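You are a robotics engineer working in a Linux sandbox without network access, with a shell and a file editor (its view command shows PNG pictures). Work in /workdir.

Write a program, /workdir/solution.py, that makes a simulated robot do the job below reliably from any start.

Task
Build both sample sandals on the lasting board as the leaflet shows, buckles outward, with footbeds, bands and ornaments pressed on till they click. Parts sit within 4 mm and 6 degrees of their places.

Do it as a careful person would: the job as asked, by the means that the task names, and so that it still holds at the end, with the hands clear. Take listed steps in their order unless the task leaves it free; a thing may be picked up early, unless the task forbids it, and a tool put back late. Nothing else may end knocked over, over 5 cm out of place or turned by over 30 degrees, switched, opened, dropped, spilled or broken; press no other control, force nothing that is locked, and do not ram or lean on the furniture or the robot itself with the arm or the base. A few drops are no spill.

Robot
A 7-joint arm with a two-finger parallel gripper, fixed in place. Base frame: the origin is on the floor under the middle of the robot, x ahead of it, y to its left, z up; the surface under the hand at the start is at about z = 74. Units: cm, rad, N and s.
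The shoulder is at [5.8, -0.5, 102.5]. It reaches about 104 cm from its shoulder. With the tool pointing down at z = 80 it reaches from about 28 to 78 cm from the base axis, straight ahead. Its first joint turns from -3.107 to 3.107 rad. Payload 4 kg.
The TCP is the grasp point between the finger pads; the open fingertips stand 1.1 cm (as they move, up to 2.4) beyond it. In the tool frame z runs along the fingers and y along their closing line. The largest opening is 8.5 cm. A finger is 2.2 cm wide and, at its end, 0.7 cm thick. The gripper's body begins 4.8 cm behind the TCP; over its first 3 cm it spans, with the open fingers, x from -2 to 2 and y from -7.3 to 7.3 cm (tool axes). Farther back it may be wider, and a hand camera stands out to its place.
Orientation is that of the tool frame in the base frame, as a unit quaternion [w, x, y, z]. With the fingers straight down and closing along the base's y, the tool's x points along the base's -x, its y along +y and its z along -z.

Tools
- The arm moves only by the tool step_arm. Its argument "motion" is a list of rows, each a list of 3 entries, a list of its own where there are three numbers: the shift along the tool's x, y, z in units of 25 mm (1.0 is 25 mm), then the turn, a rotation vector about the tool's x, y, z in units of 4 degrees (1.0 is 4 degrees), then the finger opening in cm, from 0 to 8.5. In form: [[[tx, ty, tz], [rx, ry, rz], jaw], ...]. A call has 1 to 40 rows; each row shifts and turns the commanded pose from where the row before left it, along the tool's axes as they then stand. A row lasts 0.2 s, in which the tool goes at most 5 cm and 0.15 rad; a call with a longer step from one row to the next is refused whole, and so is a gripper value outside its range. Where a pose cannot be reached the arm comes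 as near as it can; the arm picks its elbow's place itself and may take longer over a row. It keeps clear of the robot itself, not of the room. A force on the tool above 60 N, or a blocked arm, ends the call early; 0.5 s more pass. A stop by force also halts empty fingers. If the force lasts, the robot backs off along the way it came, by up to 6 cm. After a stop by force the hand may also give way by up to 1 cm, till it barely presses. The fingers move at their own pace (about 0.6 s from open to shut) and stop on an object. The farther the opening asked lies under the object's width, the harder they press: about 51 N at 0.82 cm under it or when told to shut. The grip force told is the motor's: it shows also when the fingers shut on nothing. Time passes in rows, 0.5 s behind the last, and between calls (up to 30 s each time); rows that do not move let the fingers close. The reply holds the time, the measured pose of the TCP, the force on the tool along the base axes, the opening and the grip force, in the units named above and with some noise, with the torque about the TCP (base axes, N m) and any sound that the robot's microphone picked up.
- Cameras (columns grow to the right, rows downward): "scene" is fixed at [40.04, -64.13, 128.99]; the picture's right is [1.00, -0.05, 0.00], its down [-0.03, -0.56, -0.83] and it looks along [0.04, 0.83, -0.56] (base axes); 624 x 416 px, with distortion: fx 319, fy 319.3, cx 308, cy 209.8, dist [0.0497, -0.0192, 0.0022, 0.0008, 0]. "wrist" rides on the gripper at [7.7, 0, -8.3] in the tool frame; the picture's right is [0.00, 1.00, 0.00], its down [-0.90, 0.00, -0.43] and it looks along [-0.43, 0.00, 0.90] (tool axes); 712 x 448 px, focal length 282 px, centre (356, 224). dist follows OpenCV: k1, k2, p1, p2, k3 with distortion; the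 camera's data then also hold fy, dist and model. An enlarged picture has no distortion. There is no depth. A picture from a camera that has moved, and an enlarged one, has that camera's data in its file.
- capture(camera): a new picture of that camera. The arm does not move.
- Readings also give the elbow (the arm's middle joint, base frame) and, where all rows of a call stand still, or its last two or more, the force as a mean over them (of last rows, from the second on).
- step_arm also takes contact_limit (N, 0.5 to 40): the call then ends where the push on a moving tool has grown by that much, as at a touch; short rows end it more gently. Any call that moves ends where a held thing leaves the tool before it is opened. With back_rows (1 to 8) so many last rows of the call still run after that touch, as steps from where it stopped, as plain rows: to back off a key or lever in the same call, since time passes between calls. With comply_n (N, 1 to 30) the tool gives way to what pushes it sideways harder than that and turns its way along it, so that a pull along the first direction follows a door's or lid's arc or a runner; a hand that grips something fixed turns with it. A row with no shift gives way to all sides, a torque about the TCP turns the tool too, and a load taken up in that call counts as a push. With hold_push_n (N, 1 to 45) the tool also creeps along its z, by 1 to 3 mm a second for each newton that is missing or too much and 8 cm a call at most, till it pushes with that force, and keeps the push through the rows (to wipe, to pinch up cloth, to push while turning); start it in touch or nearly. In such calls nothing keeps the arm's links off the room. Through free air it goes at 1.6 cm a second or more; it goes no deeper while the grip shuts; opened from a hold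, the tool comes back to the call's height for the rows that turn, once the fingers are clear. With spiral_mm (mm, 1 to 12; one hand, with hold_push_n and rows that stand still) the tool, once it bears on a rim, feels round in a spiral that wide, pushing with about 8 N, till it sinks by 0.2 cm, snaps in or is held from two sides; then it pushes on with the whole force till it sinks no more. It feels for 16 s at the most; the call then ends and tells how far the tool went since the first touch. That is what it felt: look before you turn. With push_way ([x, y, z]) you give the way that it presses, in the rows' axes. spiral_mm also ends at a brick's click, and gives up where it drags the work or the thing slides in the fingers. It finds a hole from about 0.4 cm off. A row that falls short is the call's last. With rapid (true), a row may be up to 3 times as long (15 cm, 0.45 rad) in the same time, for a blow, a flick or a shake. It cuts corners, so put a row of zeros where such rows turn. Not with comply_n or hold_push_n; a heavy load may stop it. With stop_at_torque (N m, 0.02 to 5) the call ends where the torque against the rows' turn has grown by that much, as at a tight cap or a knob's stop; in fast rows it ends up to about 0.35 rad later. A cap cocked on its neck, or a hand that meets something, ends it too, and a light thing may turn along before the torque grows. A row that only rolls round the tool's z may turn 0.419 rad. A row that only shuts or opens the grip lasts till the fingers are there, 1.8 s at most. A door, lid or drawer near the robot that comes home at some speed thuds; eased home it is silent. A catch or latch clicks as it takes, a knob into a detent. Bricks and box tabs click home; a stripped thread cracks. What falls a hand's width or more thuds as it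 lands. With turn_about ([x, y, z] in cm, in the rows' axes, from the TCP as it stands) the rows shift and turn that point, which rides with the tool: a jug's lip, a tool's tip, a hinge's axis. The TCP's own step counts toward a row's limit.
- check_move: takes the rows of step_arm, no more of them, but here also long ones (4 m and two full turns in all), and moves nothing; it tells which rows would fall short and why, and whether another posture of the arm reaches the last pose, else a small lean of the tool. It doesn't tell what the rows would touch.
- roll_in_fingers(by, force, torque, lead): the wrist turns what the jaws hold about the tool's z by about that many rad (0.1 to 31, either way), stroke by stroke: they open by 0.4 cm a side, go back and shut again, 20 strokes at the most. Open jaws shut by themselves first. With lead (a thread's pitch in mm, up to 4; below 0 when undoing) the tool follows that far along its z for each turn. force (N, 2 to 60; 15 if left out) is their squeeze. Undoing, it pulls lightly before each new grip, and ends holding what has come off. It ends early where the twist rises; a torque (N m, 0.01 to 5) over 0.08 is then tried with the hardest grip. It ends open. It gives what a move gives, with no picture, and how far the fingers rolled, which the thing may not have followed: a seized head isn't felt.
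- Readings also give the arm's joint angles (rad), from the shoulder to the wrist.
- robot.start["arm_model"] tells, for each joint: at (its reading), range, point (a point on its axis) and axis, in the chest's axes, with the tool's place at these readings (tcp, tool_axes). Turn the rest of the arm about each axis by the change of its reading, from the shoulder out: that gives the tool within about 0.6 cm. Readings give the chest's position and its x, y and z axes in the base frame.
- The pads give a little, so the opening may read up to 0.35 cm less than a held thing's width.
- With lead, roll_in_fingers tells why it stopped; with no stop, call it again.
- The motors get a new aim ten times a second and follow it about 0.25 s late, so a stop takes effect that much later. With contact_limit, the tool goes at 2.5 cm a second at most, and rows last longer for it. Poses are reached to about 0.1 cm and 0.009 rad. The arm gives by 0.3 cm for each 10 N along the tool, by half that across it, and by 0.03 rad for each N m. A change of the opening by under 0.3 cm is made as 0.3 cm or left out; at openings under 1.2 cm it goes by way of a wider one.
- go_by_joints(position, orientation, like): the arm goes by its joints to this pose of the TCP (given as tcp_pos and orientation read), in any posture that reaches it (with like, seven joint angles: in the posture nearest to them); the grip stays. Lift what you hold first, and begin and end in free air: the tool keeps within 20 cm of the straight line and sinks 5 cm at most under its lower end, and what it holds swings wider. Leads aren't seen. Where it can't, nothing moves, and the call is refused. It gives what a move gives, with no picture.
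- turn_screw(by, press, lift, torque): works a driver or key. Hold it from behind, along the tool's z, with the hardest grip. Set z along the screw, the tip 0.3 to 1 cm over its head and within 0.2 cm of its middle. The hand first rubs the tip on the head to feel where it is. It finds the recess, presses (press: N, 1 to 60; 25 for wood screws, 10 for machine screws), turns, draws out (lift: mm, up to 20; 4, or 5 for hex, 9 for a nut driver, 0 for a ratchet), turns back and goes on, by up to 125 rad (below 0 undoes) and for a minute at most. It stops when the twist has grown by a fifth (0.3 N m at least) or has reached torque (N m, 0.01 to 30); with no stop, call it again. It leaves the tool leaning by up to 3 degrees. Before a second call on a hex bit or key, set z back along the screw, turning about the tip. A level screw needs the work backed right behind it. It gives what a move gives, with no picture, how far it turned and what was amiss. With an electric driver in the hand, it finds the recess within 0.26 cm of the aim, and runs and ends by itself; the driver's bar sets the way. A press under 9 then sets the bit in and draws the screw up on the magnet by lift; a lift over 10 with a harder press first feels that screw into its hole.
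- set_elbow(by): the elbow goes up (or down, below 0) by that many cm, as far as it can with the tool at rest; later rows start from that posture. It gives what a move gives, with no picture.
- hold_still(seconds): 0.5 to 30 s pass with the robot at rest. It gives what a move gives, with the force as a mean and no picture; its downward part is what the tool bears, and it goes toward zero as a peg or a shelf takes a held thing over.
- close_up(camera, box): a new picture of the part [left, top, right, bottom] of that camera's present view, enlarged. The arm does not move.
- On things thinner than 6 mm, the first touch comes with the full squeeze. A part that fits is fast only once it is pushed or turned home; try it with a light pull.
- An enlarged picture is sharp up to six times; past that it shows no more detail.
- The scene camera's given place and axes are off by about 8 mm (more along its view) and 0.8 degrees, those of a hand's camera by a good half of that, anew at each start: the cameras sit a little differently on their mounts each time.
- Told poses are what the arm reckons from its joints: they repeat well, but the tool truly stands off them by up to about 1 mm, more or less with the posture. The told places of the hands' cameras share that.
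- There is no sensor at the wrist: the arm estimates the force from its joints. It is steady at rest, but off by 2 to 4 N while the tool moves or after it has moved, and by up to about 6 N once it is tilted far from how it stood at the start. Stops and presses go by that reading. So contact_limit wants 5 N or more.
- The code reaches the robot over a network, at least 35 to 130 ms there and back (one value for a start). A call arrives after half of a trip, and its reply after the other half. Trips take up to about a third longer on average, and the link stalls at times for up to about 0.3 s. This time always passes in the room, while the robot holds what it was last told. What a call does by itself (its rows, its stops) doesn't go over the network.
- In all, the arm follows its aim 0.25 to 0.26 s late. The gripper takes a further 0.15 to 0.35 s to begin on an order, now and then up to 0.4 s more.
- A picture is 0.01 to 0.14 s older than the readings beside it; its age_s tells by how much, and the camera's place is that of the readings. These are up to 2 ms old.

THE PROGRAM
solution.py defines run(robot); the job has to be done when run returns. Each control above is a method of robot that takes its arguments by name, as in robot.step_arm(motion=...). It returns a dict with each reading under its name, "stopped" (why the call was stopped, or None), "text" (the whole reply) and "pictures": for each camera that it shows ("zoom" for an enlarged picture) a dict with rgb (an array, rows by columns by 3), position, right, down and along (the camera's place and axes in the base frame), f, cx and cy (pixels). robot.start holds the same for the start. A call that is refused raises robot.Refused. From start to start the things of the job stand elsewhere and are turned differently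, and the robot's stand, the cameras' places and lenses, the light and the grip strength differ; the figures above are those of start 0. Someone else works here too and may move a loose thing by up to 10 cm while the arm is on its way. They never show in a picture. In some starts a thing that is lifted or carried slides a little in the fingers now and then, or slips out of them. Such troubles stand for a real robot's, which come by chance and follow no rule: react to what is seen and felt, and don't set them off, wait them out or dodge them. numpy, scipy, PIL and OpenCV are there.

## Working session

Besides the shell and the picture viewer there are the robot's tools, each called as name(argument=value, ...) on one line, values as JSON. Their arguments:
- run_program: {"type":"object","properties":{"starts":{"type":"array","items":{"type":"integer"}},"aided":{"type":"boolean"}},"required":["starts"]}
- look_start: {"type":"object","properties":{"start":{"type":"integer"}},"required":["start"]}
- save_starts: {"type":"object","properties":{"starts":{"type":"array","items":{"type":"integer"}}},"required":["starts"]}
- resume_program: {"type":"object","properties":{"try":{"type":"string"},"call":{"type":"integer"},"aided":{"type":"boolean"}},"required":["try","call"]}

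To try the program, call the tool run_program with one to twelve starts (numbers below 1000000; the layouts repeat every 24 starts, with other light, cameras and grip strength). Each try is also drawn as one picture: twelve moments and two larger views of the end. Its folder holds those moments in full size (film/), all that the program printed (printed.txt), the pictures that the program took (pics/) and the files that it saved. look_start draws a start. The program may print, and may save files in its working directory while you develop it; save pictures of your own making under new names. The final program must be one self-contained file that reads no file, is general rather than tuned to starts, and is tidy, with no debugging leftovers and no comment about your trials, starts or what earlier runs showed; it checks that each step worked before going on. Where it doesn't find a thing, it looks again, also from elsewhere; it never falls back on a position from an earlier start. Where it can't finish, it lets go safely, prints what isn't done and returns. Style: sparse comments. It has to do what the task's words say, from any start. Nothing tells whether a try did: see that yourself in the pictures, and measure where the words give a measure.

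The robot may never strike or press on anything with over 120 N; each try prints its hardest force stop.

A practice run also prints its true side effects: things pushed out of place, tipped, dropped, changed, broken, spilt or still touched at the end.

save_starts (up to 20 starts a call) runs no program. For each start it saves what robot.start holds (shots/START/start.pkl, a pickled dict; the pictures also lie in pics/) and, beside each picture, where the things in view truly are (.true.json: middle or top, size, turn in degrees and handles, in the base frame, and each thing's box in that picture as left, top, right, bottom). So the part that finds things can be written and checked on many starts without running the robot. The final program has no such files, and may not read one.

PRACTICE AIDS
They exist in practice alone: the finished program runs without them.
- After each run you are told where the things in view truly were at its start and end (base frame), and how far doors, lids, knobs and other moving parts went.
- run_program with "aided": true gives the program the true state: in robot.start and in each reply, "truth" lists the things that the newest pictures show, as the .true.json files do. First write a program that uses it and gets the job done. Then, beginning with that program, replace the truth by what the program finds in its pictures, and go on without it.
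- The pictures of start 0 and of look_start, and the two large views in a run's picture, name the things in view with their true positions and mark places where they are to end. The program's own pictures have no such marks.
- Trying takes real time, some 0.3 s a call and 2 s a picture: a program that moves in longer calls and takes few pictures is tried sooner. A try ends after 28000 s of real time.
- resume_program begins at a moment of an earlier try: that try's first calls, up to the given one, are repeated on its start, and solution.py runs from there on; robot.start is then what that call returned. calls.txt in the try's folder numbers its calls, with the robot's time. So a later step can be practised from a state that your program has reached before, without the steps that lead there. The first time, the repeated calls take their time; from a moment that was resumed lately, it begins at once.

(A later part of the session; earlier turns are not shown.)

run_program(starts=[1300,1301,1302,1303,1304,1305,1306,1307,1308,1309,1310,1311])

```text
start 1300: the program ran to its end; ended at 1082 s after 595 calls; force stops 0; side effects: none; picture: runs/083_start1300/film.png
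truly, at the start (base frame, cm): left outsole middle [67.7, 4.6, 75.1], turned 87.0 degrees; left midsole middle [70.2, 52.0, 74.5], turned 93.0 degrees; right outsole middle [69.4, 40.7, 75.1], turned 87.0 degrees; right midsole middle [70.3, -5.4, 74.5], turned 89.0 degrees; left footbed middle [68.4, -22.5, 74.5], turned 5.0 degrees; toe band middle [51.5, 7.9, 75.0], turned -32.0 degrees; flower ornament middle [50.3, 24.9, 74.5], turned -167.0 degrees; buckle band middle [37.2, 54.5, 75.0], turned -176.0 degrees; instep band middle [53.1, -11.7, 75.1], turned -24.0 degrees; concho ornament middle [54.5, 36.7, 74.5], turned -125.0 degrees; right footbed middle [74.4, 64.4, 74.5], turned 86.0 degrees; toe band middle [49.2, 52.9, 75.0], turned 139.0 degrees; flower ornament middle [51.8, 0.6, 74.5], turned 177.0 degrees; buckle band middle [57.1, -22.9, 75.0], turned 28.0 degrees; instep band middle [44.7, 62.7, 75.1], turned 64.0 degrees; concho ornament middle [49.5, 41.4, 74.5], turned 108.0 degrees
truly, at the end (base frame, cm): left outsole middle [67.1, 17.8, 76.7], turned 89.0 degrees; left midsole middle [67.1, 17.7, 76.9], turned 89.0 degrees; right outsole middle [67.2, 28.3, 76.7], turned 89.0 degrees; right midsole middle [67.1, 28.3, 76.9], turned 89.0 degrees; left footbed middle [67.1, 17.8, 78.0], turned 90.0 degrees; toe band middle [60.5, 18.0, 79.8], turned 90.0 degrees; flower ornament middle [60.5, 18.0, 81.8], turned 180.0 degrees; buckle band middle [64.3, 17.6, 80.1], turned 90.0 degrees; instep band middle [68.3, 17.6, 80.8], turned 90.0 degrees; concho ornament middle [68.3, 17.6, 83.8], turned -156.0 degrees; right footbed middle [67.2, 28.3, 78.0], turned 90.0 degrees; toe band middle [60.5, 28.1, 79.8], turned 89.0 degrees; flower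 ornament middle [60.5, 28.1, 81.8], turned 180.0 degrees; buckle band middle [64.4, 28.5, 80.1], turned 89.0 degrees; instep band middle [68.3, 28.4, 80.8], turned 90.0 degrees; concho ornament middle [68.3, 28.4, 83.8], turned 106.0 degrees
left outsole: it is not where it was
Both sandals are built.

start 1301: the program ran to its end; ended at 1006 s after 543 calls; force stops 0; side effects: none; picture: runs/083_start1301/film.png
truly, at the start (base frame, cm): left outsole middle [64.8, -4.5, 75.1], turned 82.0 degrees; left midsole middle [63.5, 41.5, 74.5], turned 90.0 degrees; right outsole middle [66.0, 31.8, 75.1], turned 89.0 degrees; right midsole middle [62.9, -16.1, 74.5], turned -90.0 degrees; left footbed middle [65.7, -30.1, 74.5], turned 95.0 degrees; toe band middle [46.3, -13.3, 75.0], turned 104.0 degrees; flower ornament middle [48.1, -1.9, 74.5], turned 136.0 degrees; buckle band middle [54.7, 53.4, 75.0], turned -21.0 degrees; instep band middle [47.5, -30.4, 75.1], turned -108.0 degrees; concho ornament middle [48.0, -20.5, 74.5], turned -28.0 degrees; right footbed middle [71.2, 56.0, 74.5], turned -120.0 degrees; toe band middle [46.6, 39.7, 75.0], turned -118.0 degrees; flower ornament middle [45.2, 7.1, 74.5], turned -138.0 degrees; buckle band middle [34.8, -14.2, 75.0], turned -153.0 degrees; concho ornament middle [45.7, 30.6, 74.5], turned -9.0 degrees; shoe last middle [29.0, -30.0, 77.8], turned 90.0 degrees
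truly, at the end (base frame, cm): left outsole middle [62.0, 7.7, 76.7], turned 90.0 degrees; left midsole middle [62.0, 7.7, 76.9], turned 90.0 degrees; right outsole middle [62.1, 18.1, 76.7], turned 90.0 degrees; right midsole middle [62.1, 18.1, 76.9], turned 90.0 degrees; left footbed middle [62.0, 7.7, 78.0], turned 91.0 degrees; toe band middle [55.4, 7.9, 79.8], turned -90.0 degrees; flower ornament middle [55.4, 7.9, 81.8], turned 135.0 degrees; buckle band middle [59.3, 7.6, 80.1], turned 90.0 degrees; instep band middle [63.2, 7.6, 80.8], turned 90.0 degrees; concho ornament middle [63.2, 7.6, 83.8], turned 32.0 degrees; right footbed middle [62.1, 18.1, 78.0], turned 90.0 degrees; toe band middle [55.5, 17.9, 79.8], turned -90.0 degrees; flower ornament middle [55.5, 17.9, 81.8], turned -135.0 degrees; buckle band middle [59.4, 18.3, 80.1], turned 90.0 degrees; instep band middle [63.3, 18.3, 80.8], turned 90.0 degrees; concho ornament middle [63.3, 18.3, 83.8], turned -10.0 degrees
left buckle band: it is not where it was
Both sandals are built.

start 1302: the program ran to its end; ended at 932 s after 508 calls; force stops 0; side effects: none; picture: runs/083_start1302/film.png
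truly, at the start (base frame, cm): left outsole middle [67.8, 1.4, 75.1], turned 92.0 degrees; left midsole middle [67.5, 46.5, 74.5], turned 89.0 degrees; right outsole middle [69.8, 36.4, 75.1], turned 91.0 degrees; right midsole middle [70.0, -10.1, 74.5], turned 88.0 degrees; left footbed middle [72.5, -20.6, 74.5], turned 91.0 degrees; toe band middle [52.1, -5.1, 75.0], turned 74.0 degrees; flower ornament middle [51.2, 48.6, 74.5], turned 73.0 degrees; buckle band middle [47.3, 60.9, 75.0], turned 55.0 degrees; instep band middle [61.3, -34.2, 75.1], turned -94.0 degrees; concho ornament middle [50.2, 26.1, 74.5], turned 56.0 degrees; right footbed middle [67.9, 64.4, 74.5], turned 177.0 degrees; toe band middle [43.3, 50.5, 75.0], turned -54.0 degrees; flower ornament middle [44.1, -7.2, 74.5], turned 155.0 degrees; buckle band middle [52.7, -27.1, 75.0], turned 10.0 degrees; instep band middle [53.0, 36.0, 75.1], turned -146.0 degrees; concho ornament middle [52.2, 53.8, 74.5], turned -102.0 degrees
truly, at the end (base frame, cm): left outsole middle [67.2, 12.7, 76.7], turned 90.0 degrees; left midsole middle [67.2, 12.7, 76.9], turned 90.0 degrees; right outsole middle [67.2, 23.2, 76.7], turned 90.0 degrees; right midsole middle [67.1, 23.2, 76.9], turned 91.0 degrees; left footbed middle [67.2, 12.7, 78.0], turned 91.0 degrees; toe band middle [60.5, 12.8, 79.8], turned -89.0 degrees; flower ornament middle [60.5, 12.8, 81.8], turned 46.0 degrees; buckle band middle [64.4, 12.5, 80.1], turned 91.0 degrees; instep band middle [68.3, 12.5, 80.8], turned 90.0 degrees; concho ornament middle [68.3, 12.5, 83.8], turned 12.0 degrees; right footbed middle [67.2, 23.2, 78.0], turned 91.0 degrees; toe band middle [60.5, 22.9, 79.8], turned 91.0 degrees; flower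 ornament middle [60.5, 22.9, 81.8], turned -134.0 degrees; buckle band middle [64.4, 23.3, 80.1], turned 91.0 degrees; instep band middle [68.3, 23.4, 80.8], turned 91.0 degrees; concho ornament middle [68.3, 23.4, 83.8], turned -146.0 degrees
Both sandals are built.

start 1303: the program ran to its end; ended at 917 s after 511 calls; force stops 0; side effects: none; picture: runs/083_start1303/film.png
truly, at the start (base frame, cm): left outsole middle [73.4, 1.5, 75.1], turned 92.0 degrees; left midsole middle [66.6, 48.7, 74.5], turned 91.0 degrees; right outsole middle [68.0, 35.5, 75.1], turned 88.0 degrees; right midsole middle [72.0, -9.5, 74.5], turned 84.0 degrees; left footbed middle [62.4, -19.8, 74.5], turned 88.0 degrees; toe band middle [52.4, 0.5, 76.0], turned 98.0 degrees; flower ornament middle [49.7, 22.3, 74.5], turned 73.0 degrees; buckle band middle [49.9, 46.2, 75.0], turned -82.0 degrees; instep band middle [55.5, -32.7, 75.1], turned 143.0 degrees; concho ornament middle [49.8, 16.6, 74.5], turned 160.0 degrees; right footbed middle [67.8, 58.2, 74.5], turned 90.0 degrees; toe band middle [53.0, 35.2, 75.0], turned 63.0 degrees; flower ornament middle [53.7, -10.1, 74.5], turned 123.0 degrees; buckle band middle [72.2, -30.3, 75.0], turned 79.0 degrees; instep band middle [63.9, 70.3, 75.1], turned 95.0 degrees; concho ornament middle [49.8, 27.0, 74.5], turned 90.0 degrees
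truly, at the end (base frame, cm): left outsole middle [67.1, 12.8, 76.7], turned 89.0 degrees; left midsole middle [67.2, 12.9, 76.9], turned 89.0 degrees; right outsole middle [67.1, 23.3, 76.7], turned 89.0 degrees; right midsole middle [67.1, 23.3, 76.9], turned 89.0 degrees; left footbed middle [67.1, 12.8, 78.0], turned 90.0 degrees; toe band middle [60.5, 13.1, 79.8], turned 90.0 degrees; flower ornament middle [60.5, 13.1, 81.8], turned 45.0 degrees; buckle band middle [64.4, 12.7, 80.1], turned 90.0 degrees; instep band middle [68.3, 12.7, 80.8], turned 89.0 degrees; concho ornament middle [68.3, 12.7, 83.8], turned 114.0 degrees; right footbed middle [67.1, 23.3, 78.0], turned 89.0 degrees; toe band middle [60.5, 23.2, 79.8], turned -91.0 degrees; flower ornament middle [60.5, 23.2, 81.8], turned -135.0 degrees; buckle band middle [64.3, 23.5, 80.1], turned 89.0 degrees; instep band middle [68.3, 23.4, 80.8], turned 89.0 degrees; concho ornament middle [68.3, 23.4, 83.8], turned 43.0 degrees
Both sandals are built.

start 1304: the program ran to its end; ended at 1023 s after 552 calls; force stops 0; side effects: none; picture: runs/083_start1304/film.png
truly, at the start (base frame, cm): left outsole middle [69.3, 4.9, 75.1], turned 88.0 degrees; left midsole middle [68.4, 50.0, 74.5], turned 92.0 degrees; right outsole middle [67.5, 40.1, 75.1], turned 92.0 degrees; right midsole middle [65.8, -5.7, 74.5], turned 93.0 degrees; left footbed middle [67.8, -15.7, 74.5], turned 90.0 degrees; toe band middle [52.1, 6.4, 75.0], turned 147.0 degrees; flower ornament middle [49.5, 24.1, 74.5], turned 9.0 degrees; buckle band middle [41.9, 60.0, 75.0], turned 6.0 degrees; instep band middle [68.6, -30.3, 75.1], turned 52.0 degrees; concho ornament middle [50.3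, 14.0, 74.5], turned 77.0 degrees; right footbed middle [63.8, 63.4, 74.5], turned 85.0 degrees; toe band middle [46.6, 48.8, 75.0], turned 178.0 degrees; flower ornament middle [51.3, 30.4, 74.5], turned 89.0 degrees; buckle band middle [43.3, -4.2, 75.0], turned -135.0 degrees; instep band middle [35.1, 49.1, 75.1], turned -84.0 degrees; concho ornament middle [52.9, 46.9, 74.5], turned -62.0 degrees
truly, at the end (base frame, cm): left outsole middle [67.1, 17.9, 76.7], turned 90.0 degrees; left midsole middle [67.1, 17.9, 76.9], turned 90.0 degrees; right outsole middle [67.1, 28.3, 76.7], turned 90.0 degrees; right midsole middle [67.1, 28.4, 76.9], turned 89.0 degrees; left footbed middle [67.1, 17.9, 78.0], turned 90.0 degrees; toe band middle [60.5, 18.1, 79.8], turned 90.0 degrees; flower ornament middle [60.5, 18.1, 81.8], turned 0.0 degrees; buckle band middle [64.4, 17.7, 80.1], turned 90.0 degrees; instep band middle [68.3, 17.7, 80.8], turned 90.0 degrees; concho ornament middle [68.3, 17.7, 83.8], turned 112.0 degrees; right footbed middle [67.1, 28.3, 78.0], turned 89.0 degrees; toe band middle [60.5, 28.2, 79.8], turned 89.0 degrees; flower ornament middle [60.5, 28.2, 81.8], turned 89.0 degrees; buckle band middle [64.4, 28.5, 80.1], turned 89.0 degrees; instep band middle [68.3, 28.5, 80.8], turned 89.0 degrees; concho ornament middle [68.3, 28.5, 83.8], turned -28.0 degrees
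Both sandals are built.

start 1305: the program ran to its end; ended at 1020 s after 565 calls; force stops 0; side effects: none; picture: runs/083_start1305/film.png
truly, at the start (base frame, cm): left outsole middle [72.1, -5.2, 75.1], turned 92.0 degrees; left midsole middle [63.7, 41.6, 74.5], turned 94.0 degrees; right outsole middle [73.1, 30.9, 75.1], turned 93.0 degrees; right midsole middle [69.1, -15.8, 74.5], turned 86.0 degrees; left footbed middle [61.1, -39.5, 74.5], turned -97.0 degrees; toe band middle [53.8, -4.4, 75.0], turned -67.0 degrees; flower ornament middle [56.1, 28.9, 74.5], turned 77.0 degrees; buckle band middle [40.6, 46.9, 75.0], turned -95.0 degrees; instep band middle [73.5, -25.9, 75.1], turned -12.0 degrees; concho ornament middle [51.2, 2.4, 74.5], turned -94.0 degrees; right footbed middle [73.8, 60.8, 74.5], turned 30.0 degrees; toe band middle [48.3, 49.3, 75.0], turned -88.0 degrees; flower ornament middle [50.2, 18.9, 74.5], turned 112.0 degrees; buckle band middle [50.9, -13.8, 75.0], turned -174.0 degrees; instep band middle [50.4, 57.3, 75.1], turned 1.0 degrees; concho ornament middle [51.1, 33.3, 74.5], turned -172.0 degrees
truly, at the end (base frame, cm): left outsole middle [67.1, 7.7, 76.7], turned 90.0 degrees; left midsole middle [67.2, 7.6, 76.9], turned 90.0 degrees; right outsole middle [67.1, 18.1, 76.7], turned 90.0 degrees; right midsole middle [67.1, 18.1, 76.9], turned 90.0 degrees; left footbed middle [67.1, 7.7, 78.0], turned 90.0 degrees; toe band middle [60.5, 7.9, 79.8], turned 90.0 degrees; flower ornament middle [60.5, 7.9, 81.8], turned 45.0 degrees; buckle band middle [64.4, 7.5, 80.1], turned 90.0 degrees; instep band middle [68.3, 7.5, 80.8], turned 90.0 degrees; concho ornament middle [68.3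, 7.5, 83.8], turned -108.0 degrees; right footbed middle [67.1, 18.1, 78.0], turned 90.0 degrees; toe band middle [60.5, 17.9, 79.8], turned 90.0 degrees; flower ornament middle [60.5, 17.9, 81.8], turned 90.0 degrees; buckle band middle [64.3, 18.3, 80.1], turned 90.0 degrees; instep band middle [68.3, 18.3, 80.8], turned 90.0 degrees; concho ornament middle [68.3, 18.3, 83.8], turned -173.0 degrees
right outsole: the fingers missed it
right outsole: the fingers missed it
Both sandals are built.

start 1306: the program ran to its end; ended at 758 s after 444 calls; force stops 0; side effects: none; picture: runs/083_start1306/film.png
truly, at the start (base frame, cm): left outsole middle [67.5, -0.9, 75.1], turned 91.0 degrees; left midsole middle [70.9, 48.9, 74.5], turned 110.0 degrees; right outsole middle [70.0, 34.8, 75.1], turned 87.0 degrees; right midsole middle [70.4, -14.2, 74.5], turned 89.0 degrees; left footbed middle [77.6, -29.7, 74.5], turned 79.0 degrees; toe band middle [51.4, -4.9, 75.0], turned -15.0 degrees; flower ornament middle [51.0, 13.3, 74.5], turned 99.0 degrees; buckle band middle [44.9, 50.2, 75.0], turned -167.0 degrees; instep band middle [55.8, -24.4, 75.1], turned -101.0 degrees; concho ornament middle [50.6, -13.5, 74.5], turned -180.0 degrees; right footbed middle [58.0, 67.6, 74.5], turned -59.0 degrees; toe band middle [54.2, 36.4, 75.0], turned -79.0 degrees; flower ornament middle [50.3, 1.5, 74.5], turned 73.0 degrees; buckle band middle [42.4, -7.2, 75.0], turned -152.0 degrees; instep band middle [52.9, 46.2, 75.1], turned -172.0 degrees; concho ornament middle [50.2, 25.2, 74.5], turned 89.0 degrees
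truly, at the end (base frame, cm): left outsole middle [66.9, 12.7, 76.7], turned 90.0 degrees; left midsole middle [70.9, 48.9, 74.5], turned 110.0 degrees; right outsole middle [70.0, 34.8, 75.1], turned 87.0 degrees; right midsole middle [70.4, -14.2, 74.5], turned 89.0 degrees; left footbed middle [77.6, -29.7, 74.5], turned 79.0 degrees; toe band middle [51.4, -4.9, 75.0], turned -15.0 degrees; flower ornament middle [51.0, 13.3, 74.5], turned 99.0 degrees; buckle band middle [44.9, 50.2, 75.0], turned -167.0 degrees; instep band middle [55.8, -24.4, 75.1], turned -101.0 degrees; concho ornament middle [50.6, -13.5, 74.5], turned -180.0 degrees; right footbed middle [58.0, 67.6, 74.5], turned -59.0 degrees; toe band middle [54.2, 36.4, 75.0], turned -79.0 degrees; flower ornament middle [50.3, 1.5, 74.5], turned 73.0 degrees; buckle band middle [42.4, -7.2, 75.0], turned -152.0 degrees; instep band middle [52.9, 46.2, 75.1], turned -172.0 degrees; concho ornament middle [50.2, 25.2, 74.5], turned 89.0 degrees
right outsole: it was not found
right outsole: it cannot be put on as it is held
right outsole: it was not found
right outsole: it was not found
right outsole: it was not found
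right outsole: it was not found
Stopped: the right outsole would not go on.
Not done: right outsole, left midsole, right midsole, left footbed, right footbed, left instep band, right instep band, left buckle band, right buckle band, left toe band, right toe band, left concho, right concho, left flower, right flower.

start 1307: the program ran to its end; ended at 1086 s after 593 calls; force stops 0; side effects: none; picture: runs/083_start1307/film.png
truly, at the start (base frame, cm): left outsole middle [70.3, -0.2, 75.1], turned 92.0 degrees; left midsole middle [66.8, 46.8, 74.5], turned 93.0 degrees; right outsole middle [73.3, 36.9, 75.1], turned 91.0 degrees; right midsole middle [70.3, -10.3, 74.5], turned 89.0 degrees; left footbed middle [70.8, -27.3, 74.5], turned 143.0 degrees; toe band middle [44.3, -9.0, 75.0], turned 75.0 degrees; flower ornament middle [50.1, 29.0, 74.5], turned 92.0 degrees; buckle band middle [53.8, 56.9, 75.0], turned -175.0 degrees; instep band middle [53.6, -25.4, 75.1], turned -152.0 degrees; concho ornament middle [51.2, 9.8, 74.5], turned 172.0 degrees; right footbed middle [71.8, 59.8, 74.5], turned -107.0 degrees; toe band middle [50.5, 35.1, 76.0], turned 105.0 degrees; flower ornament middle [55.0, 3.7, 74.5], turned -33.0 degrees; buckle band middle [52.9, -13.1, 75.0], turned 70.0 degrees; instep band middle [39.5, 52.0, 75.1], turned 175.0 degrees; concho ornament middle [45.7, 47.0, 74.5], turned 21.0 degrees
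truly, at the end (base frame, cm): left outsole middle [67.1, 12.7, 76.7], turned 90.0 degrees; left midsole middle [67.1, 12.7, 76.9], turned 90.0 degrees; right outsole middle [67.1, 23.2, 76.7], turned 90.0 degrees; right midsole middle [67.1, 23.1, 76.9], turned 90.0 degrees; left footbed middle [67.1, 12.7, 78.0], turned 90.0 degrees; toe band middle [60.5, 12.9, 79.8], turned 90.0 degrees; flower ornament middle [60.5, 12.9, 81.8], turned 90.0 degrees; buckle band middle [64.3, 12.6, 80.1], turned 90.0 degrees; instep band middle [68.3, 12.5, 80.8], turned 90.0 degrees; concho ornament middle [68.3, 12.5, 83.8], turned 126.0 degrees; right footbed middle [67.1, 23.2, 78.0], turned 90.0 degrees; toe band middle [60.5, 22.9, 79.8], turned 90.0 degrees; flower ornament middle [60.5, 22.9, 81.8], turned -44.0 degrees; buckle band middle [64.3, 23.3, 80.1], turned 90.0 degrees; instep band middle [68.3, 23.4, 80.8], turned 90.0 degrees; concho ornament middle [68.3, 23.4, 83.8], turned 22.0 degrees
left midsole: the fingers came down on something
left buckle band: the arm stopped in row 5: the held thing left the tool; the commanded pose is now the measured one
Both sandals are built.

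start 1308: the program ran to its end; ended at 934 s after 541 calls; force stops 0; side effects: none; picture: runs/083_start1308/film.png
truly, at the start (base frame, cm): left outsole middle [61.8, 6.6, 75.1], turned 91.0 degrees; left midsole middle [62.5, 51.5, 74.5], turned 89.0 degrees; right outsole middle [64.5, 40.7, 75.1], turned 85.0 degrees; right midsole middle [63.8, -3.8, 74.5], turned 85.0 degrees; left footbed middle [66.3, -22.1, 74.5], turned -118.0 degrees; toe band middle [47.5, 6.3, 76.0], turned 89.0 degrees; flower ornament middle [45.1, 26.0, 74.5], turned 103.0 degrees; buckle band middle [44.9, 55.4, 75.0], turned -60.0 degrees; instep band middle [46.5, -3.6, 75.1], turned -142.0 degrees; concho ornament middle [46.9, 39.6, 74.5], turned -87.0 degrees; right footbed middle [64.5, 61.9, 74.5], turned 87.0 degrees; toe band middle [46.1, 47.2, 75.0], turned -4.0 degrees; flower ornament middle [45.2, 13.7, 74.5], turned 53.0 degrees; buckle band middle [38.9, -3.3, 75.0], turned -90.0 degrees; instep band middle [58.9, 74.2, 75.1], turned 10.0 degrees; concho ornament middle [46.2, 34.9, 74.5], turned 77.0 degrees
truly, at the end (base frame, cm): left outsole middle [62.0, 17.7, 76.7], turned 90.0 degrees; left midsole middle [62.1, 17.8, 76.9], turned 89.0 degrees; right outsole middle [62.1, 28.2, 76.7], turned 90.0 degrees; right midsole middle [62.1, 28.2, 76.9], turned 91.0 degrees; left footbed middle [62.0, 17.7, 78.0], turned 89.0 degrees; toe band middle [55.4, 18.0, 79.8], turned 89.0 degrees; flower ornament middle [55.4, 18.0, 81.8], turned 89.0 degrees; buckle band middle [59.3, 17.6, 80.1], turned 89.0 degrees; instep band middle [63.2, 17.5, 80.8], turned 89.0 degrees; concho ornament middle [63.2, 17.5, 83.8], turned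 -88.0 degrees; right footbed middle [62.1, 28.2, 78.0], turned 91.0 degrees; toe band middle [55.4, 27.9, 79.8], turned 91.0 degrees; flower ornament middle [55.4, 27.9, 81.8], turned 46.0 degrees; buckle band middle [59.3, 28.3, 80.1], turned 91.0 degrees; instep band middle [63.2, 28.4, 80.8], turned 90.0 degrees; concho ornament middle [63.2, 28.4, 83.8], turned 48.0 degrees
left buckle band: the fingers missed it
Both sandals are built.

start 1309: the program ran to its end; ended at 1032 s after 570 calls; force stops 0; side effects: none; picture: runs/083_start1309/film.png
truly, at the start (base frame, cm): left outsole middle [69.3, -4.6, 75.1], turned 95.0 degrees; left midsole middle [67.5, 41.5, 74.5], turned 89.0 degrees; right outsole middle [68.5, 31.3, 75.1], turned 94.0 degrees; right midsole middle [72.8, -15.5, 74.5], turned -95.0 degrees; left footbed middle [78.6, -32.2, 74.5], turned -124.0 degrees; toe band middle [42.2, -14.2, 75.0], turned 117.0 degrees; flower ornament middle [50.8, 8.6, 74.5], turned -109.0 degrees; buckle band middle [39.0, 50.8, 75.0], turned -176.0 degrees; instep band middle [58.4, -38.0, 75.1], turned 31.0 degrees; concho ornament middle [52.2, -11.6, 74.5], turned -20.0 degrees; right footbed middle [67.9, 58.9, 74.5], turned -157.0 degrees; toe band middle [41.0, 39.2, 75.0], turned -51.0 degrees; flower ornament middle [52.3, -3.3, 74.5], turned 6.0 degrees; buckle band middle [54.7, -25.9, 75.0], turned -124.0 degrees; instep band middle [51.8, 43.3, 75.1], turned 131.0 degrees; concho ornament middle [52.1, 30.1, 74.5], turned 84.0 degrees
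truly, at the end (base frame, cm): left outsole middle [67.2, 7.8, 76.7], turned 90.0 degrees; left midsole middle [67.2, 7.8, 76.9], turned 90.0 degrees; right outsole middle [67.1, 18.1, 76.7], turned 90.0 degrees; right midsole middle [67.2, 18.1, 76.9], turned 90.0 degrees; left footbed middle [67.2, 7.8, 78.0], turned 90.0 degrees; toe band middle [60.5, 8.0, 79.8], turned 90.0 degrees; flower ornament middle [60.5, 8.0, 81.8], turned -90.0 degrees; buckle band middle [64.4, 7.7, 80.1], turned 90.0 degrees; instep band middle [68.3, 7.7, 80.8], turned 90.0 degrees; concho ornament middle [68.3, 7.7, 83.8], turned 41.0 degrees; right footbed middle [67.1, 18.1, 78.0], turned 90.0 degrees; toe band middle [60.5, 17.9, 79.8], turned 90.0 degrees; flower ornament middle [60.5, 17.9, 81.8], turned 135.0 degrees; buckle band middle [64.4, 18.3, 80.1], turned 90.0 degrees; instep band middle [68.3, 18.3, 80.8], turned 90.0 degrees; concho ornament middle [68.3, 18.3, 83.8], turned 99.0 degrees
Both sandals are built.

start 1310: the program ran to its end; ended at 1021 s after 568 calls; force stops 0; side effects: none; picture: runs/083_start1310/film.png
truly, at the start (base frame, cm): left outsole middle [68.0, -4.4, 75.1], turned 93.0 degrees; left midsole middle [70.4, 41.8, 74.5], turned 92.0 degrees; right outsole middle [72.5, 31.4, 75.1], turned 88.0 degrees; right midsole middle [71.0, -17.2, 74.5], turned 91.0 degrees; left footbed middle [78.9, -34.2, 74.5], turned -125.0 degrees; toe band middle [46.3, -11.4, 75.0], turned -11.0 degrees; flower ornament middle [54.7, 39.0, 74.5], turned 175.0 degrees; buckle band middle [54.6, 29.8, 75.0], turned 98.0 degrees; instep band middle [61.9, -32.2, 75.1], turned -87.0 degrees; concho ornament middle [49.7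, 1.3, 74.5], turned 14.0 degrees; right footbed middle [72.6, 58.0, 74.5], turned -134.0 degrees; toe band middle [55.0, 51.3, 75.0], turned -166.0 degrees; flower ornament middle [51.0, 12.1, 74.5], turned 108.0 degrees; buckle band middle [54.8, -16.0, 75.0], turned -10.0 degrees; instep band middle [42.6, 49.1, 75.1], turned -90.0 degrees; concho ornament middle [49.8, 20.0, 74.5], turned 84.0 degrees
truly, at the end (base frame, cm): left outsole middle [67.1, 7.8, 76.7], turned 90.0 degrees; left midsole middle [67.0, 7.8, 76.9], turned 90.0 degrees; right outsole middle [67.1, 18.3, 76.7], turned 89.0 degrees; right midsole middle [67.1, 18.2, 76.9], turned 89.0 degrees; left footbed middle [67.1, 7.8, 78.0], turned 90.0 degrees; toe band middle [60.4, 8.0, 79.8], turned 90.0 degrees; flower ornament middle [60.4, 8.0, 81.8], turned 135.0 degrees; buckle band middle [64.3, 7.6, 80.1], turned 90.0 degrees; instep band middle [68.2, 7.6, 80.8], turned 90.0 degrees; concho ornament middle [68.2, 7.6, 83.8], turned 63.0 degrees; right footbed middle [67.1, 18.3, 78.0], turned 89.0 degrees; toe band middle [60.4, 18.2, 79.8], turned 89.0 degrees; flower ornament middle [60.4, 18.2, 81.8], turned 135.0 degrees; buckle band middle [64.3, 18.5, 80.1], turned 89.0 degrees; instep band middle [68.3, 18.4, 80.8], turned 89.0 degrees; concho ornament middle [68.3, 18.4, 83.8], turned 43.0 degrees
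right instep band: the arm stopped on its way: the held thing left the tool; the commanded pose is now the measured one
Both sandals are built.

start 1311: the program ran to its end; ended at 1271 s after 694 calls; force stops 0; side effects: none; picture: runs/083_start1311/film.png
truly, at the start (base frame, cm): left outsole middle [73.0, 0.6, 75.1], turned 90.0 degrees; left midsole middle [75.3, 44.8, 74.5], turned 87.0 degrees; right outsole middle [68.2, 34.2, 75.1], turned 88.0 degrees; right midsole middle [68.7, -10.0, 74.5], turned 88.0 degrees; left footbed middle [71.8, -23.4, 74.5], turned -95.0 degrees; toe band middle [52.2, -9.0, 75.0], turned -156.0 degrees; flower ornament middle [49.7, 26.4, 74.5], turned -11.0 degrees; buckle band middle [57.0, 48.1, 75.0], turned 63.0 degrees; instep band middle [55.0, -22.5, 75.1], turned 62.0 degrees; concho ornament middle [56.4, 0.6, 74.5], turned 124.0 degrees; right footbed middle [44.4, 64.3, 74.5], turned -113.0 degrees; toe band middle [53.2, 36.4, 75.0], turned 42.0 degrees; flower ornament middle [49.5, 12.1, 74.5], turned 76.0 degrees; buckle band middle [42.7, -9.1, 75.0], turned -165.0 degrees; instep band middle [67.1, 60.4, 75.1], turned 118.0 degrees; concho ornament middle [50.9, 43.4, 74.5], turned -123.0 degrees
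truly, at the end (base frame, cm): left outsole middle [67.1, 12.8, 76.7], turned 90.0 degrees; left midsole middle [67.2, 12.7, 76.9], turned 90.0 degrees; right outsole middle [67.1, 23.2, 76.7], turned 90.0 degrees; right midsole middle [67.1, 23.1, 76.9], turned 90.0 degrees; left footbed middle [67.1, 12.8, 78.0], turned 90.0 degrees; toe band middle [60.5, 13.0, 79.8], turned -90.0 degrees; flower ornament middle [60.5, 13.0, 81.8], turned -45.0 degrees; buckle band middle [64.4, 12.6, 80.1], turned 90.0 degrees; instep band middle [68.3, 12.6, 80.8], turned -90.0 degrees; concho ornament middle [68.3, 12.6, 83.8], turned 55.0 degrees; right footbed middle [67.1, 23.2, 78.0], turned 90.0 degrees; toe band middle [60.5, 23.0, 79.8], turned -90.0 degrees; flower ornament middle [60.5, 23.0, 81.8], turned 90.0 degrees; buckle band middle [64.3, 23.3, 80.1], turned 90.0 degrees; instep band middle [68.3, 23.3, 80.8], turned -90.0 degrees; concho ornament middle [68.3, 23.3, 83.8], turned -132.0 degrees
right instep band: the arm stopped in row 5: the held thing left the tool; the commanded pose is now the measured one
right toe band: the arm stopped on its way: the held thing left the tool; the commanded pose is now the measured one
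left concho: the arm stopped on its way: the held thing left the tool; the commanded pose is now the measured one
left concho: the arm stopped in row 5: the held thing left the tool; the commanded pose is now the measured one
Both sandals are built.
```

```bash
cd /workdir; cat runs/083_start1306/printed.txt; ls runs/083_start1306 runs/083_start1306/pics | head -60; wc -l src/*.py
```

```text
right outsole: it was not found
right outsole: it cannot be put on as it is held
right outsole: it was not found
right outsole: it was not found
right outsole: it was not found
right outsole: it was not found
Stopped: the right outsole would not go on.
Not done: right outsole, left midsole, right midsole, left footbed, right footbed, left instep band, right instep band, left buckle band, right buckle band, left toe band, right toe band, left concho, right concho, left flower, right flower.
runs/083_start1306:
calls.txt
film
film.png
pics
printed.txt
solution.py

runs/083_start1306/pics:
000_scene.json
000_scene.png
000_wrist.json
000_wrist.png
004_zoom.json
004_zoom.png
006_zoom.json
006_zoom.png
009_zoom.json
009_zoom.png
012_zoom.json
012_zoom.png
014_zoom.json
014_zoom.png
017_zoom.json
017_zoom.png
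020_zoom.json
020_zoom.png
023_zoom.json
023_zoom.png
026_zoom.json
026_zoom.png
029_zoom.json
029_zoom.png
031_zoom.json
031_zoom.png
034_zoom.json
034_zoom.png
036_zoom.json
036_zoom.png
038_zoom.json
038_zoom.png
041_zoom.json
041_zoom.png
043_zoom.json
043_zoom.png
045_zoom.json
045_zoom.png
048_zoom.json
048_zoom.png
050_zoom.json
050_zoom.png
052_zoom.json
052_zoom.png
055_zoom.json
055_zoom.png
059_zoom.json
059_zoom.png
063_zoom.json
063_zoom.png
065_zoom.json
    73 src/a_head.py
   117 src/b_shapes.py
   174 src/c_view.py
   248 src/d_parts.py
   135 src/e_arm.py
   168 src/f_room.py
   101 src/g_eyes.py
   235 src/h_find.py
   125 src/hh_fallen.py
   354 src/i_bench.py
   205 src/j_plan.py
   535 src/k_work.py
    23 src/z_run.py
  2493 total
```

View /workdir/runs/083_start1306/film.png

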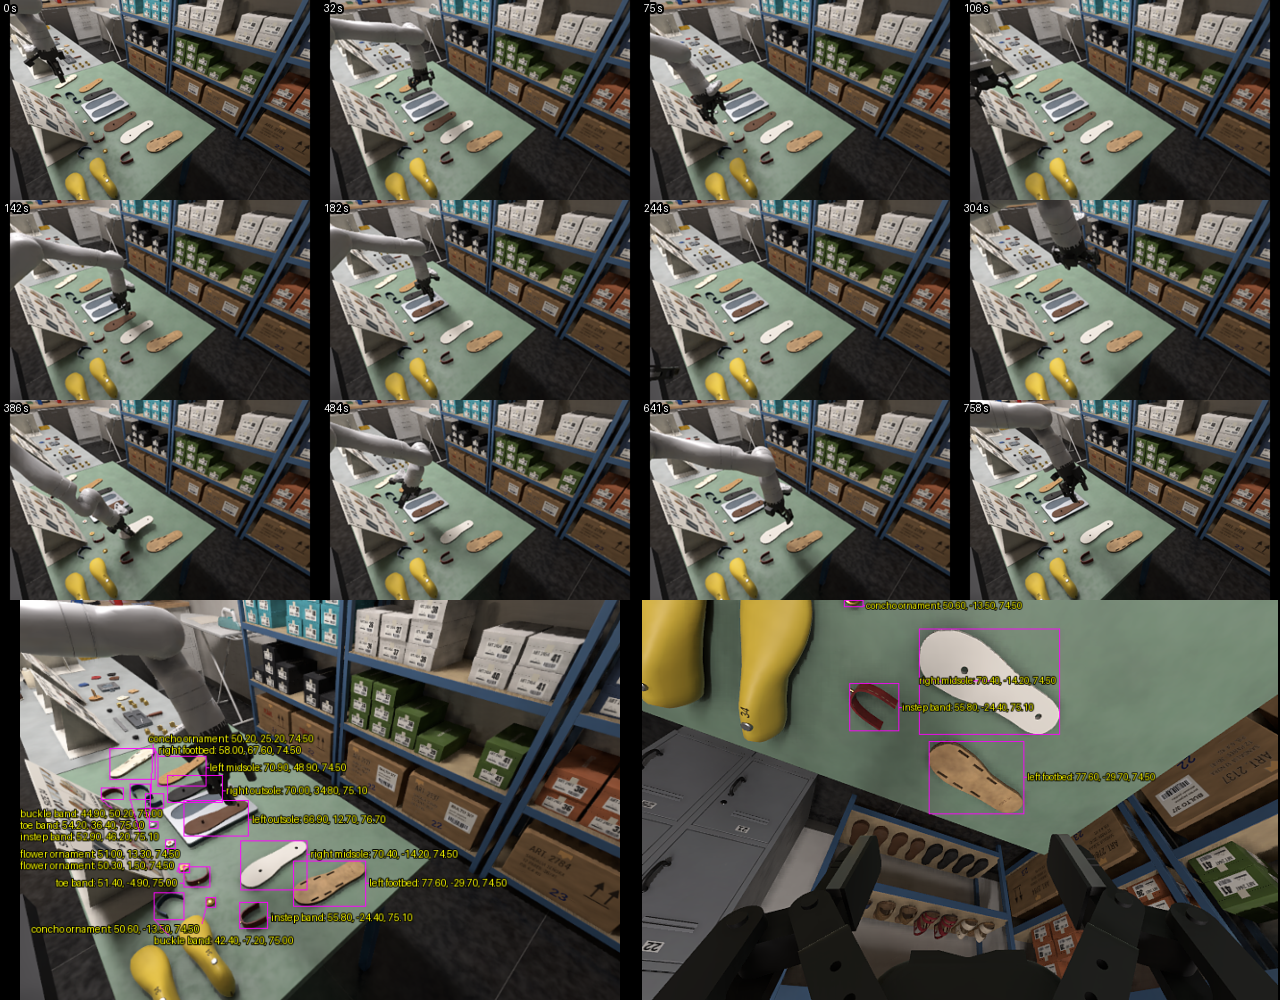

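```bash
cd /workdir; cat src/h_find.py src/g_eyes.py
```

```text
# ---------------------------------------------------------------- finding things
# Colours are (lightness, greenness, blueness) on a log scale, less those of the table.

TINTS = {'outsole': [(-0.42, -0.19, -0.54), (-0.67, -0.15, -0.05)],
         'midsole': [(0.06, -0.07, -0.62), (0.6, -0.15, -0.06)],
         'footbed': [(0.14, -0.1, -0.57), (0.44, -0.11, -0.16)],
         'band': [(-0.49, -0.42, -0.58), (-0.48, -0.19, 0.31)],
         'concho': [(-0.45, 0.07, -0.89), (-0.12, -0.15, -0.02)],
         'flower': [(0.51, -0.14, -0.05), (0.19, 0.09, -0.95)]}
BOARD_TINT, RECESS_TINT, LAST_TINT = (0.3, -0.15, 0.03), (-0.25, -0.14, 0.19), (0.2, 0.15, -1.1)
PALE = 0.4  # lighter things may be overexposed and show no colour


def tint_of(part):
    return TINTS[part.kind.split()[-1]][part.side == RIGHT]


def tints(rgb, grain=1):
    log = np.log(rgb + 6 * grain ** 0.7)
    red, green, blue = np.moveaxis(log, -1, 0)
    return np.stack([log.mean(-1), green - (red + blue) / 2, blue - red], -1)


def tint_gap(colours, tint):
    return np.linalg.norm(np.subtract(colours, tint) / (0.25, 0.04, 0.08), axis=-1)


def table_tint(views):
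    colours = np.vstack([tints(view.rgb[::3, ::3]).reshape(-1, 3) for view in views])
    green = (colours[:, 1] > 0.09) & (np.abs(colours[:, 2] + 0.15) < 0.55) & (colours[:, 0] > 3.7)
    if green.mean() < 0.02:
        raise Trouble('the table is not in view')
    return np.median(colours[green], 0)


def in_sight(view, room, points):
    """Which points the view shows, steeply enough and clear of the leaflet."""
    rays = view.camera[:3, 3] - points
    seen = view.shows(points) & (unit(rays)[..., 2] > 0.5)
    for share in np.linspace(0, 1, 30):
        seen &= room.to_leaflet(points + share * rays) > 1.0
    return seen


class Chart:
    """A view redrawn on a level plane around a point."""

    def __init__(self, view, room, table, middle, half, scale):
        self.view, self.scale, self.z, self.origin = view, scale, middle[2], middle[:2] - half
        count = 4 * int(half * scale / 2)
        self.points = self.places(grid(np.arange(count), np.arange(count))[:, ::-1]).reshape(count, count, 3)
        seen = in_sight(view, room, self.points[2::4, 2::4])
        self.seen = cv2.resize(seen.astype(np.float32), (count, count)) > 0.99
        rgb = view.sample(view.project(self.points))
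        self.colours, self.glare = tints(rgb, view.grain) - table, (rgb.max(-1) > 245) & (rgb.min(-1) > 200)
        _, green, blue = np.moveaxis(self.colours, -1, 0)
        self.bare = self.seen & (green > -0.06) & (blue > -0.3) & (blue < 0.15)
        self.readings, self.shaded = [self.colours], view.grain < 1
        if self.shaded:
            self.even_out()
        else:
            if self.bare.sum() > 20 * scale ** 2:
                self.colours[..., 0] -= np.percentile(self.colours[self.bare, 0], 60)
            self.plain = self.bare & (np.abs(self.colours[..., 0]) < 0.6)

    def even_out(self):
        """Tells bare table in deep shadows, which take on the hue of what is near, and takes these shadows out."""
        light, green, blue = np.moveaxis(self.colours, -1, 0)
        around = cv2.medianBlur(np.clip(170 + 50 * light, 0, 255).astype(np.uint8), int(5 * self.scale) | 1) / 50 - 3.4
        shade, least_green = self.seen & (light < -0.8), np.interp(light, (-2, -1.4), (-0.13, -0.07))
        self.bare[shade] = ((green > least_green) & (blue > -0.7) & (light < around + 0.4))[shade]
        self.plain = shrunk(self.bare & (cv2.blur(green, (3, 3)) > -0.06), 1)
        weight = self.plain * np.exp(2 * light)
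        sums = np.dstack([self.colours * weight[..., None], weight]).astype(np.float32)
        sums = sum(cv2.GaussianBlur(sums, (0, 0), reach * self.scale) / reach ** 5 for reach in (1, 3))
        self.colours = self.colours - sums[..., :3] / (sums[..., 3:] + 1e-9)
        self.readings += [self.colours, self.colours * (1, 0.75, 0.7)]  # dim colours come out deeper

    def places(self, pixels):
        return np.c_[self.origin + (pixels + 0.5) / self.scale, np.full(len(pixels), self.z)]

    def pixels(self, points):
        """Where the camera sees points on the plane."""
        eye = self.view.camera[:3, 3]
        flat = eye + (points - eye) * (self.z - eye[2]) / np.minimum(points[..., 2:] - eye[2], -1)
        return (flat[..., :2] - self.origin) * self.scale - 0.5

    def like(self, tint, slack=1):
        gap = tint_gap(self.readings, tint).min(0) * ~(self.glare & (tint[0] > PALE))
        return np.clip(2.5 - gap / slack, 0, 1) * (self.seen & ~self.bare)

    def outlines(self, hulls, T):
        faces = []
        for hull in hulls:
            low, high = (self.pixels(apply(T, ring)) for ring in hull)
            faces += [low, high, *np.stack([low, high, np.roll(high, 1, 0), np.roll(low, 1, 0)], 1)]
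        return faces

    def mask(self, hulls, T):
        return drawn(self.outlines(hulls, T), self.seen.shape) > 0

    def blobs(self, mask, least, most=np.inf):
        """The pixels of each patch whose area lies in the given range."""
        _, labels, stats, _ = cv2.connectedComponentsWithStats(mask.astype(np.uint8))
        areas = stats[:, cv2.CC_STAT_AREA] / self.scale ** 2
        return [labels == k for k in range(1, len(areas)) if least < areas[k] < most]

    def matches(self, evidence, hulls, poses, rim, within=None):
        """For each pose: how well the outline can be slid onto the evidence, and the pose that gives."""
        found = []
        for T in poses:
            outlines = self.outlines(hulls, T)
            corners = np.vstack(outlines)
            low = np.floor(corners.min(0) - rim * self.scale - 1)
            size = np.ceil(corners.max(0) + rim * self.scale + 2 - low).astype(int)
            inside = drawn([outline - low for outline in outlines], size[::-1])
            around = swollen(drawn([hull_of(corners - low)], size[::-1]), rim * self.scale)
            hit, near = (cv2.filter2D(evidence.astype(np.float32), -1, kernel.astype(np.float32),
                                      borderType=cv2.BORDER_CONSTANT) for kernel in (inside, around))
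            score = 2 * hit / (inside.sum() + near) * (1 if within is None else within)
            at = np.unravel_index(score.argmax(), score.shape)[::-1]
            found.append((score.max(), shift(*(at - size // 2 - low) / self.scale) @ T))
        return sorted(found, key=lambda match: -match[0])


def fit_level(views, shape, guess, play, angle, others=()):
    """Like fit, for a thing that can only slide and turn on a level surface."""
    level = pose(guess[:3, :3].T, shape.points.mean(0))
    return fit(views, shape, guess, [play, play, 0.02, 0.001, 0.001, angle], level, others)


def fit_any_height(view, shape, guess, play):
    """Like fit_level, with a camera whose place along its view is not yet known."""
    best, ray = (guess, 0), unit(guess[:3, 3] - view.camera[:3, 3])
    for depth in (0, 0.7, -0.7, 1.4, -1.4, 2.1, -2.1):
        with contextlib.suppress(Trouble):
            found = fit([view], shape, shift(*depth * ray) @ guess, [play, play, 0.5, 0.01, 0.01, 0.045 * play])
            best = max(best, found, key=lambda other: other[1])
        if best[1] > 0.9:
            break
    return best


def spot_board(chart, shape):
    """The board's pose if the chart shows it."""
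    hulls = [[np.c_[outline, np.full(len(outline), BOARD_TOP)]] * 2 for outline in recesses()]
    poses = [planar(*chart.view.camera[:2, 3], yaw) for yaw in np.radians(range(0, 360, 5))]
    fits = []
    for score, T in chart.matches(chart.like(RECESS_TINT), hulls, poses, 1.0)[:1]:
        if score > 0.5:
            fits = [fit_any_height(chart.view, shape, T @ planar(0, 0, yaw, 0), 1.5) for yaw in (0, np.pi)]
    T, share = max(fits, key=lambda found: found[1], default=(None, 0))
    return T if share > 0.45 else None


def spot_sole(chart, free, part):
    """How well the chart shows the sole, and where."""
    evidence = chart.like(tint_of(part), 2 if chart.shaded else 1) * free
    poses = [planar(*chart.view.camera[:2, 3], yaw) for yaw in np.radians(range(0, 360, 6))]
    for _ in range(3):
        if evidence.sum() < 70 * chart.scale ** 2:
            break
        score, guess = chart.matches(evidence, part.shape.hulls[:1], poses, 0.6)[0]
        if score < 0.65:
            break
        with contextlib.suppress(Trouble):
            T, share = max((fit_level([chart.view], part.shape, guess @ planar(0, 0, yaw, 0), 1.2, 0.08)
                            for yaw in (0, np.pi)), key=lambda found: found[1])
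            if share > 0.5 and sole_kind(chart, part, T) == part.kind:
                return score + share, T
        evidence = evidence * ~chart.mask(part.shape.hulls, guess)
    return 0, None


def sole_kind(chart, part, T):
    """Which sole of the part's outline lies at T: the outsole is told by its colour, the others by holes or slots."""
    colour = np.median(chart.colours[chart.mask(part.shape.hulls, T) & chart.seen], 0)
    if min(THICKNESS, key=lambda kind: tint_gap(colour, TINTS[kind][part.side == RIGHT])) == 'outsole':
        return 'outsole'
    holes = darkness(chart.view, [(x, 0) for x in PEGS], T)
    slots = darkness(chart.view, [(x, part.side * y + leg) for x, y, half, _, _ in BANDS.values()
                                  for leg in (-half, half)], T)
    return 'midsole' if holes > slots else 'footbed'


def darkness(view, holes, T):
    """How much darker than the rest of its top a sole is where there would be holes."""
    points = apply(T, np.c_[holes, np.full(len(holes), 0.9)][:, None] + grid((0, 1.9), (0,), (0,)))
    light = tints(view.sample(view.project(points)))[view.shows(points).all(1), :, 0]
    return np.median(light[:, 1] - light[:, 0]) if len(light) else 0


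def buckle_righted(view, part, T):
    """The pose T of a part; for a buckle band turned half round if the buckle shows on the other leg."""
    if part.kind != 'buckle band':
        return T
    other = T @ pose(HALF_TURN)
    this_leg, other_leg = (support([view], part.shape, place, marks=True) for place in (T, other))
    log('buckle', round(this_leg, 2), round(other_leg, 2))  #DEV
    return other if other_leg > this_leg + 0.1 else T


def side_by_colour(chart, kind, mask):
    """The left sandal gets the red bands, the gold concho and the white flower."""
    if kind in BANDS:
        return LEFT if np.median(chart.colours[mask, 2]) < -0.02 else RIGHT
    # A glint can wash out the top, but not the rim.
    yellow = np.percentile(chart.colours[mask & ~shrunk(mask, round(0.3 * chart.scale)), 2], 25) < -0.4
    return LEFT if yellow == (kind == 'concho') else RIGHT


def identify(chart, evidence, place, parts):
    """Which of the small parts lies at the place, how, and how well that fits."""
    within = np.linalg.norm(chart.points - place, axis=-1) < 3.5
    guesses, fits = [], []
    # In hard light a band tints its own shadow.
    readings = [evidence, evidence & (chart.colours[..., 0] > -1)][:1 + chart.shaded]
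    for part, evidence in itertools.product({part.kind: part for part in parts}.values(), readings):
        for rest in part.rests[:3 if part.kind in BANDS else 1]:
            span = 360 // len(part.symmetries) if rest[2, 2] > 0.9 else 360
            poses = [planar(*place[:2], yaw) @ rest for yaw in np.radians(range(0, span, 10))]
            guesses.append((*chart.matches(evidence, part.shape.hulls, poses, 0.7, within)[0], part))
    for score, guess, part in guesses:
        if score > max(0.5, max(other[0] for other in guesses) - 0.2):
            with contextlib.suppress(Trouble):
                T, share = fit_level([chart.view], part.shape, guess, 0.4, 0.15)
                trim = support([chart.view], part.shape, T, marks=True) if part.kind in BANDS else 0.5
                fits += [(score + 2 * share + 0.4 * trim, T, share, part.kind, part.shape)] * int(share > 0.4)
    if not fits:
        return None, None, 0
    _, T, share, kind, shape = max(fits, key=lambda found: found[0])
    side = side_by_colour(chart, kind, chart.mask(shape.hulls, T))
    return next((part for part in parts if (part.kind, part.side) == (kind, side)), None), T, share


# ---------------------------------------------------------------- taking pictures

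EXPOSURES = 12


def dark_share(picture):
    return (np.max(picture['rgb'], -1) < 14).mean()


class Eyes:
    """The wrist camera: where to look from, and how it really sits on the hand."""

    def __init__(self, arm):
        self.arm, self.correction = arm, np.eye(4)
        self.hard_light = dark_share(arm.robot.start['pictures']['scene']) > 0.12
        self.lens = arm.robot.start['pictures']['wrist']
        self.size = np.array(self.lens['rgb'].shape[1::-1])
        self.mount = inv(arm.tool) @ told_camera(self.lens)

    def pixels(self, points):
        """Where points, given in the tool frame, appear in the whole picture."""
        q = apply(inv(self.mount @ self.correction), points)
        return self.lens['f'] * q[..., :2] / np.maximum(q[..., 2:], 0.1) + [self.lens['cx'], self.lens['cy']]

    def misses(self, points):
        """Which points, given in the tool frame, are out of the picture or behind the hand."""
        pixels = self.pixels(points)
        outside = ((pixels < 10) | (pixels > self.size - 10)).any(-1)
        return outside | behind_hand(self.mount[:3, 3], points, self.arm.gap)

    def look(self, points=None):
        """A picture from here, enlarged on the points if there are any."""
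        zoom = 1
        if points is not None:
            pixels = np.clip(self.pixels(apply(inv(self.arm.tool), points)), 0, self.size)
            low, high = pixels.min(0), pixels.max(0)
            zoom = min(5, *(self.size / (high - low + 1)))
        box = None
        if zoom >= 1.1:
            half = self.size / zoom / 2
            middle = np.clip((low + high) / 2, half, self.size - half)
            box = np.round(np.r_[middle - half, middle + half]).astype(int).tolist()
        pictures = [self.shoot(box)]
        # What lies in deep shadow drowns in the grain of a single picture.
        if self.hard_light and dark_share(pictures[0]) > 0.03:
            pictures += [self.shoot(box) for _ in range(EXPOSURES - 1)]
        # The arm steers by its own reading of the TCP, but the picture tells its axes more finely.
        tool = pose((told_camera(pictures[-1]) @ inv(self.mount))[:3, :3], self.arm.tool[:3, 3])
        return View(pictures, tool, self.mount, self.correction, self.arm.gap)

    def shoot(self, box):
        if box is None:
            return self.arm.robot.capture(camera='wrist')['pictures']['wrist']
        return self.arm.robot.close_up(camera='wrist', box=box)['pictures']['zoom']

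    def viewpoints(self, room, points, distance, yaw=None, avoid=()):
        """Tool poses that show the points from about that distance and, as far as may be, from above; best first."""
        middle, mount = (points.min(0) + points.max(0)) / 2, self.mount
        yaws, pitch, row, far = grid(np.radians(range(0, 360, 15)), np.radians(range(-30, 51, 10)),
                                     (-0.45, -0.25, 0.0), (1, 1.25, 1.6)).T
        R = pointing_down(yaws, pitch)
        rays = (R @ mount[:3, :3] @ unit(np.c_[0 * row, row, 1 + 0 * row])[..., None])[..., 0]
        eyes = middle - distance * far[:, None] * rays
        tools = pose(R, eyes - R @ mount[:3, 3])
        joints, slack = joints_for(tools)
        keep = (slack > 0) & (rays[:, 2] < -0.6)
        tools, joints, rays, eyes, yaws, far = (a[keep] for a in (tools, joints, rays, eyes, yaws, far))
        hidden = self.misses((points - tools[:, None, :3, 3]) @ tools[:, :3, :3])
        for share in (0.1, 0.2, 0.35, 0.5, 0.7):
            hidden |= room.to_leaflet(points + share * (eyes[:, None] - points)) <= 0
        cost = (10 * hidden.mean(1) + 4 * (1 + rays[:, 2]) + 1.5 * (far - 1)
                + 0.15 * np.abs(joints - self.arm.joints).max(1))
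        if yaw is not None:
            cost += 1 - np.cos(yaws - yaw)
        for view in avoid:
            cost += 3 * np.exp(-np.linalg.norm(eyes - view.camera[:3, 3], axis=1) / 6)
        offered = []
        for some in np.array_split(np.argsort(cost), len(cost) // 100 + 1):
            for k in some[room.allows(tools[some], self.arm.gap, over=2.0, beside=2.2)]:
                if len(offered) < 4 and all(np.linalg.norm(eyes[k] - other) > 8 for other in offered):
                    offered.append(eyes[k])
                    yield tools[k]

    def calibrate(self, views, shape, places):
        """Finds the camera's correction from views of one thing on the table; returns that thing's pose."""
        seen = [Edges(view, shape, place, 0.15) for view, place in zip(views, places)]
        found = [e.found(np.zeros(len(e.index)), 1.5) for e in seen]

        def misses(v):
            parts = [(e.moved(planar(*v[6:]), e.view.told @ twist(v[:6])) - target) * np.sqrt(weight) / e.scale
                     for e, (target, weight) in zip(seen, found)]
            return np.concatenate(parts + [0.1 * v[:3], 5 * v[3:6]])

        guess = np.r_[np.zeros(6), places[0][:2, 3], heading(places[0][:, 0])]
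        v = least_squares(misses, guess, loss='soft_l1', f_scale=0.05).x
        self.correction = twist(v[:6])
        for view in views:
            view.camera = view.told @ self.correction
        return planar(*v[6:])
```

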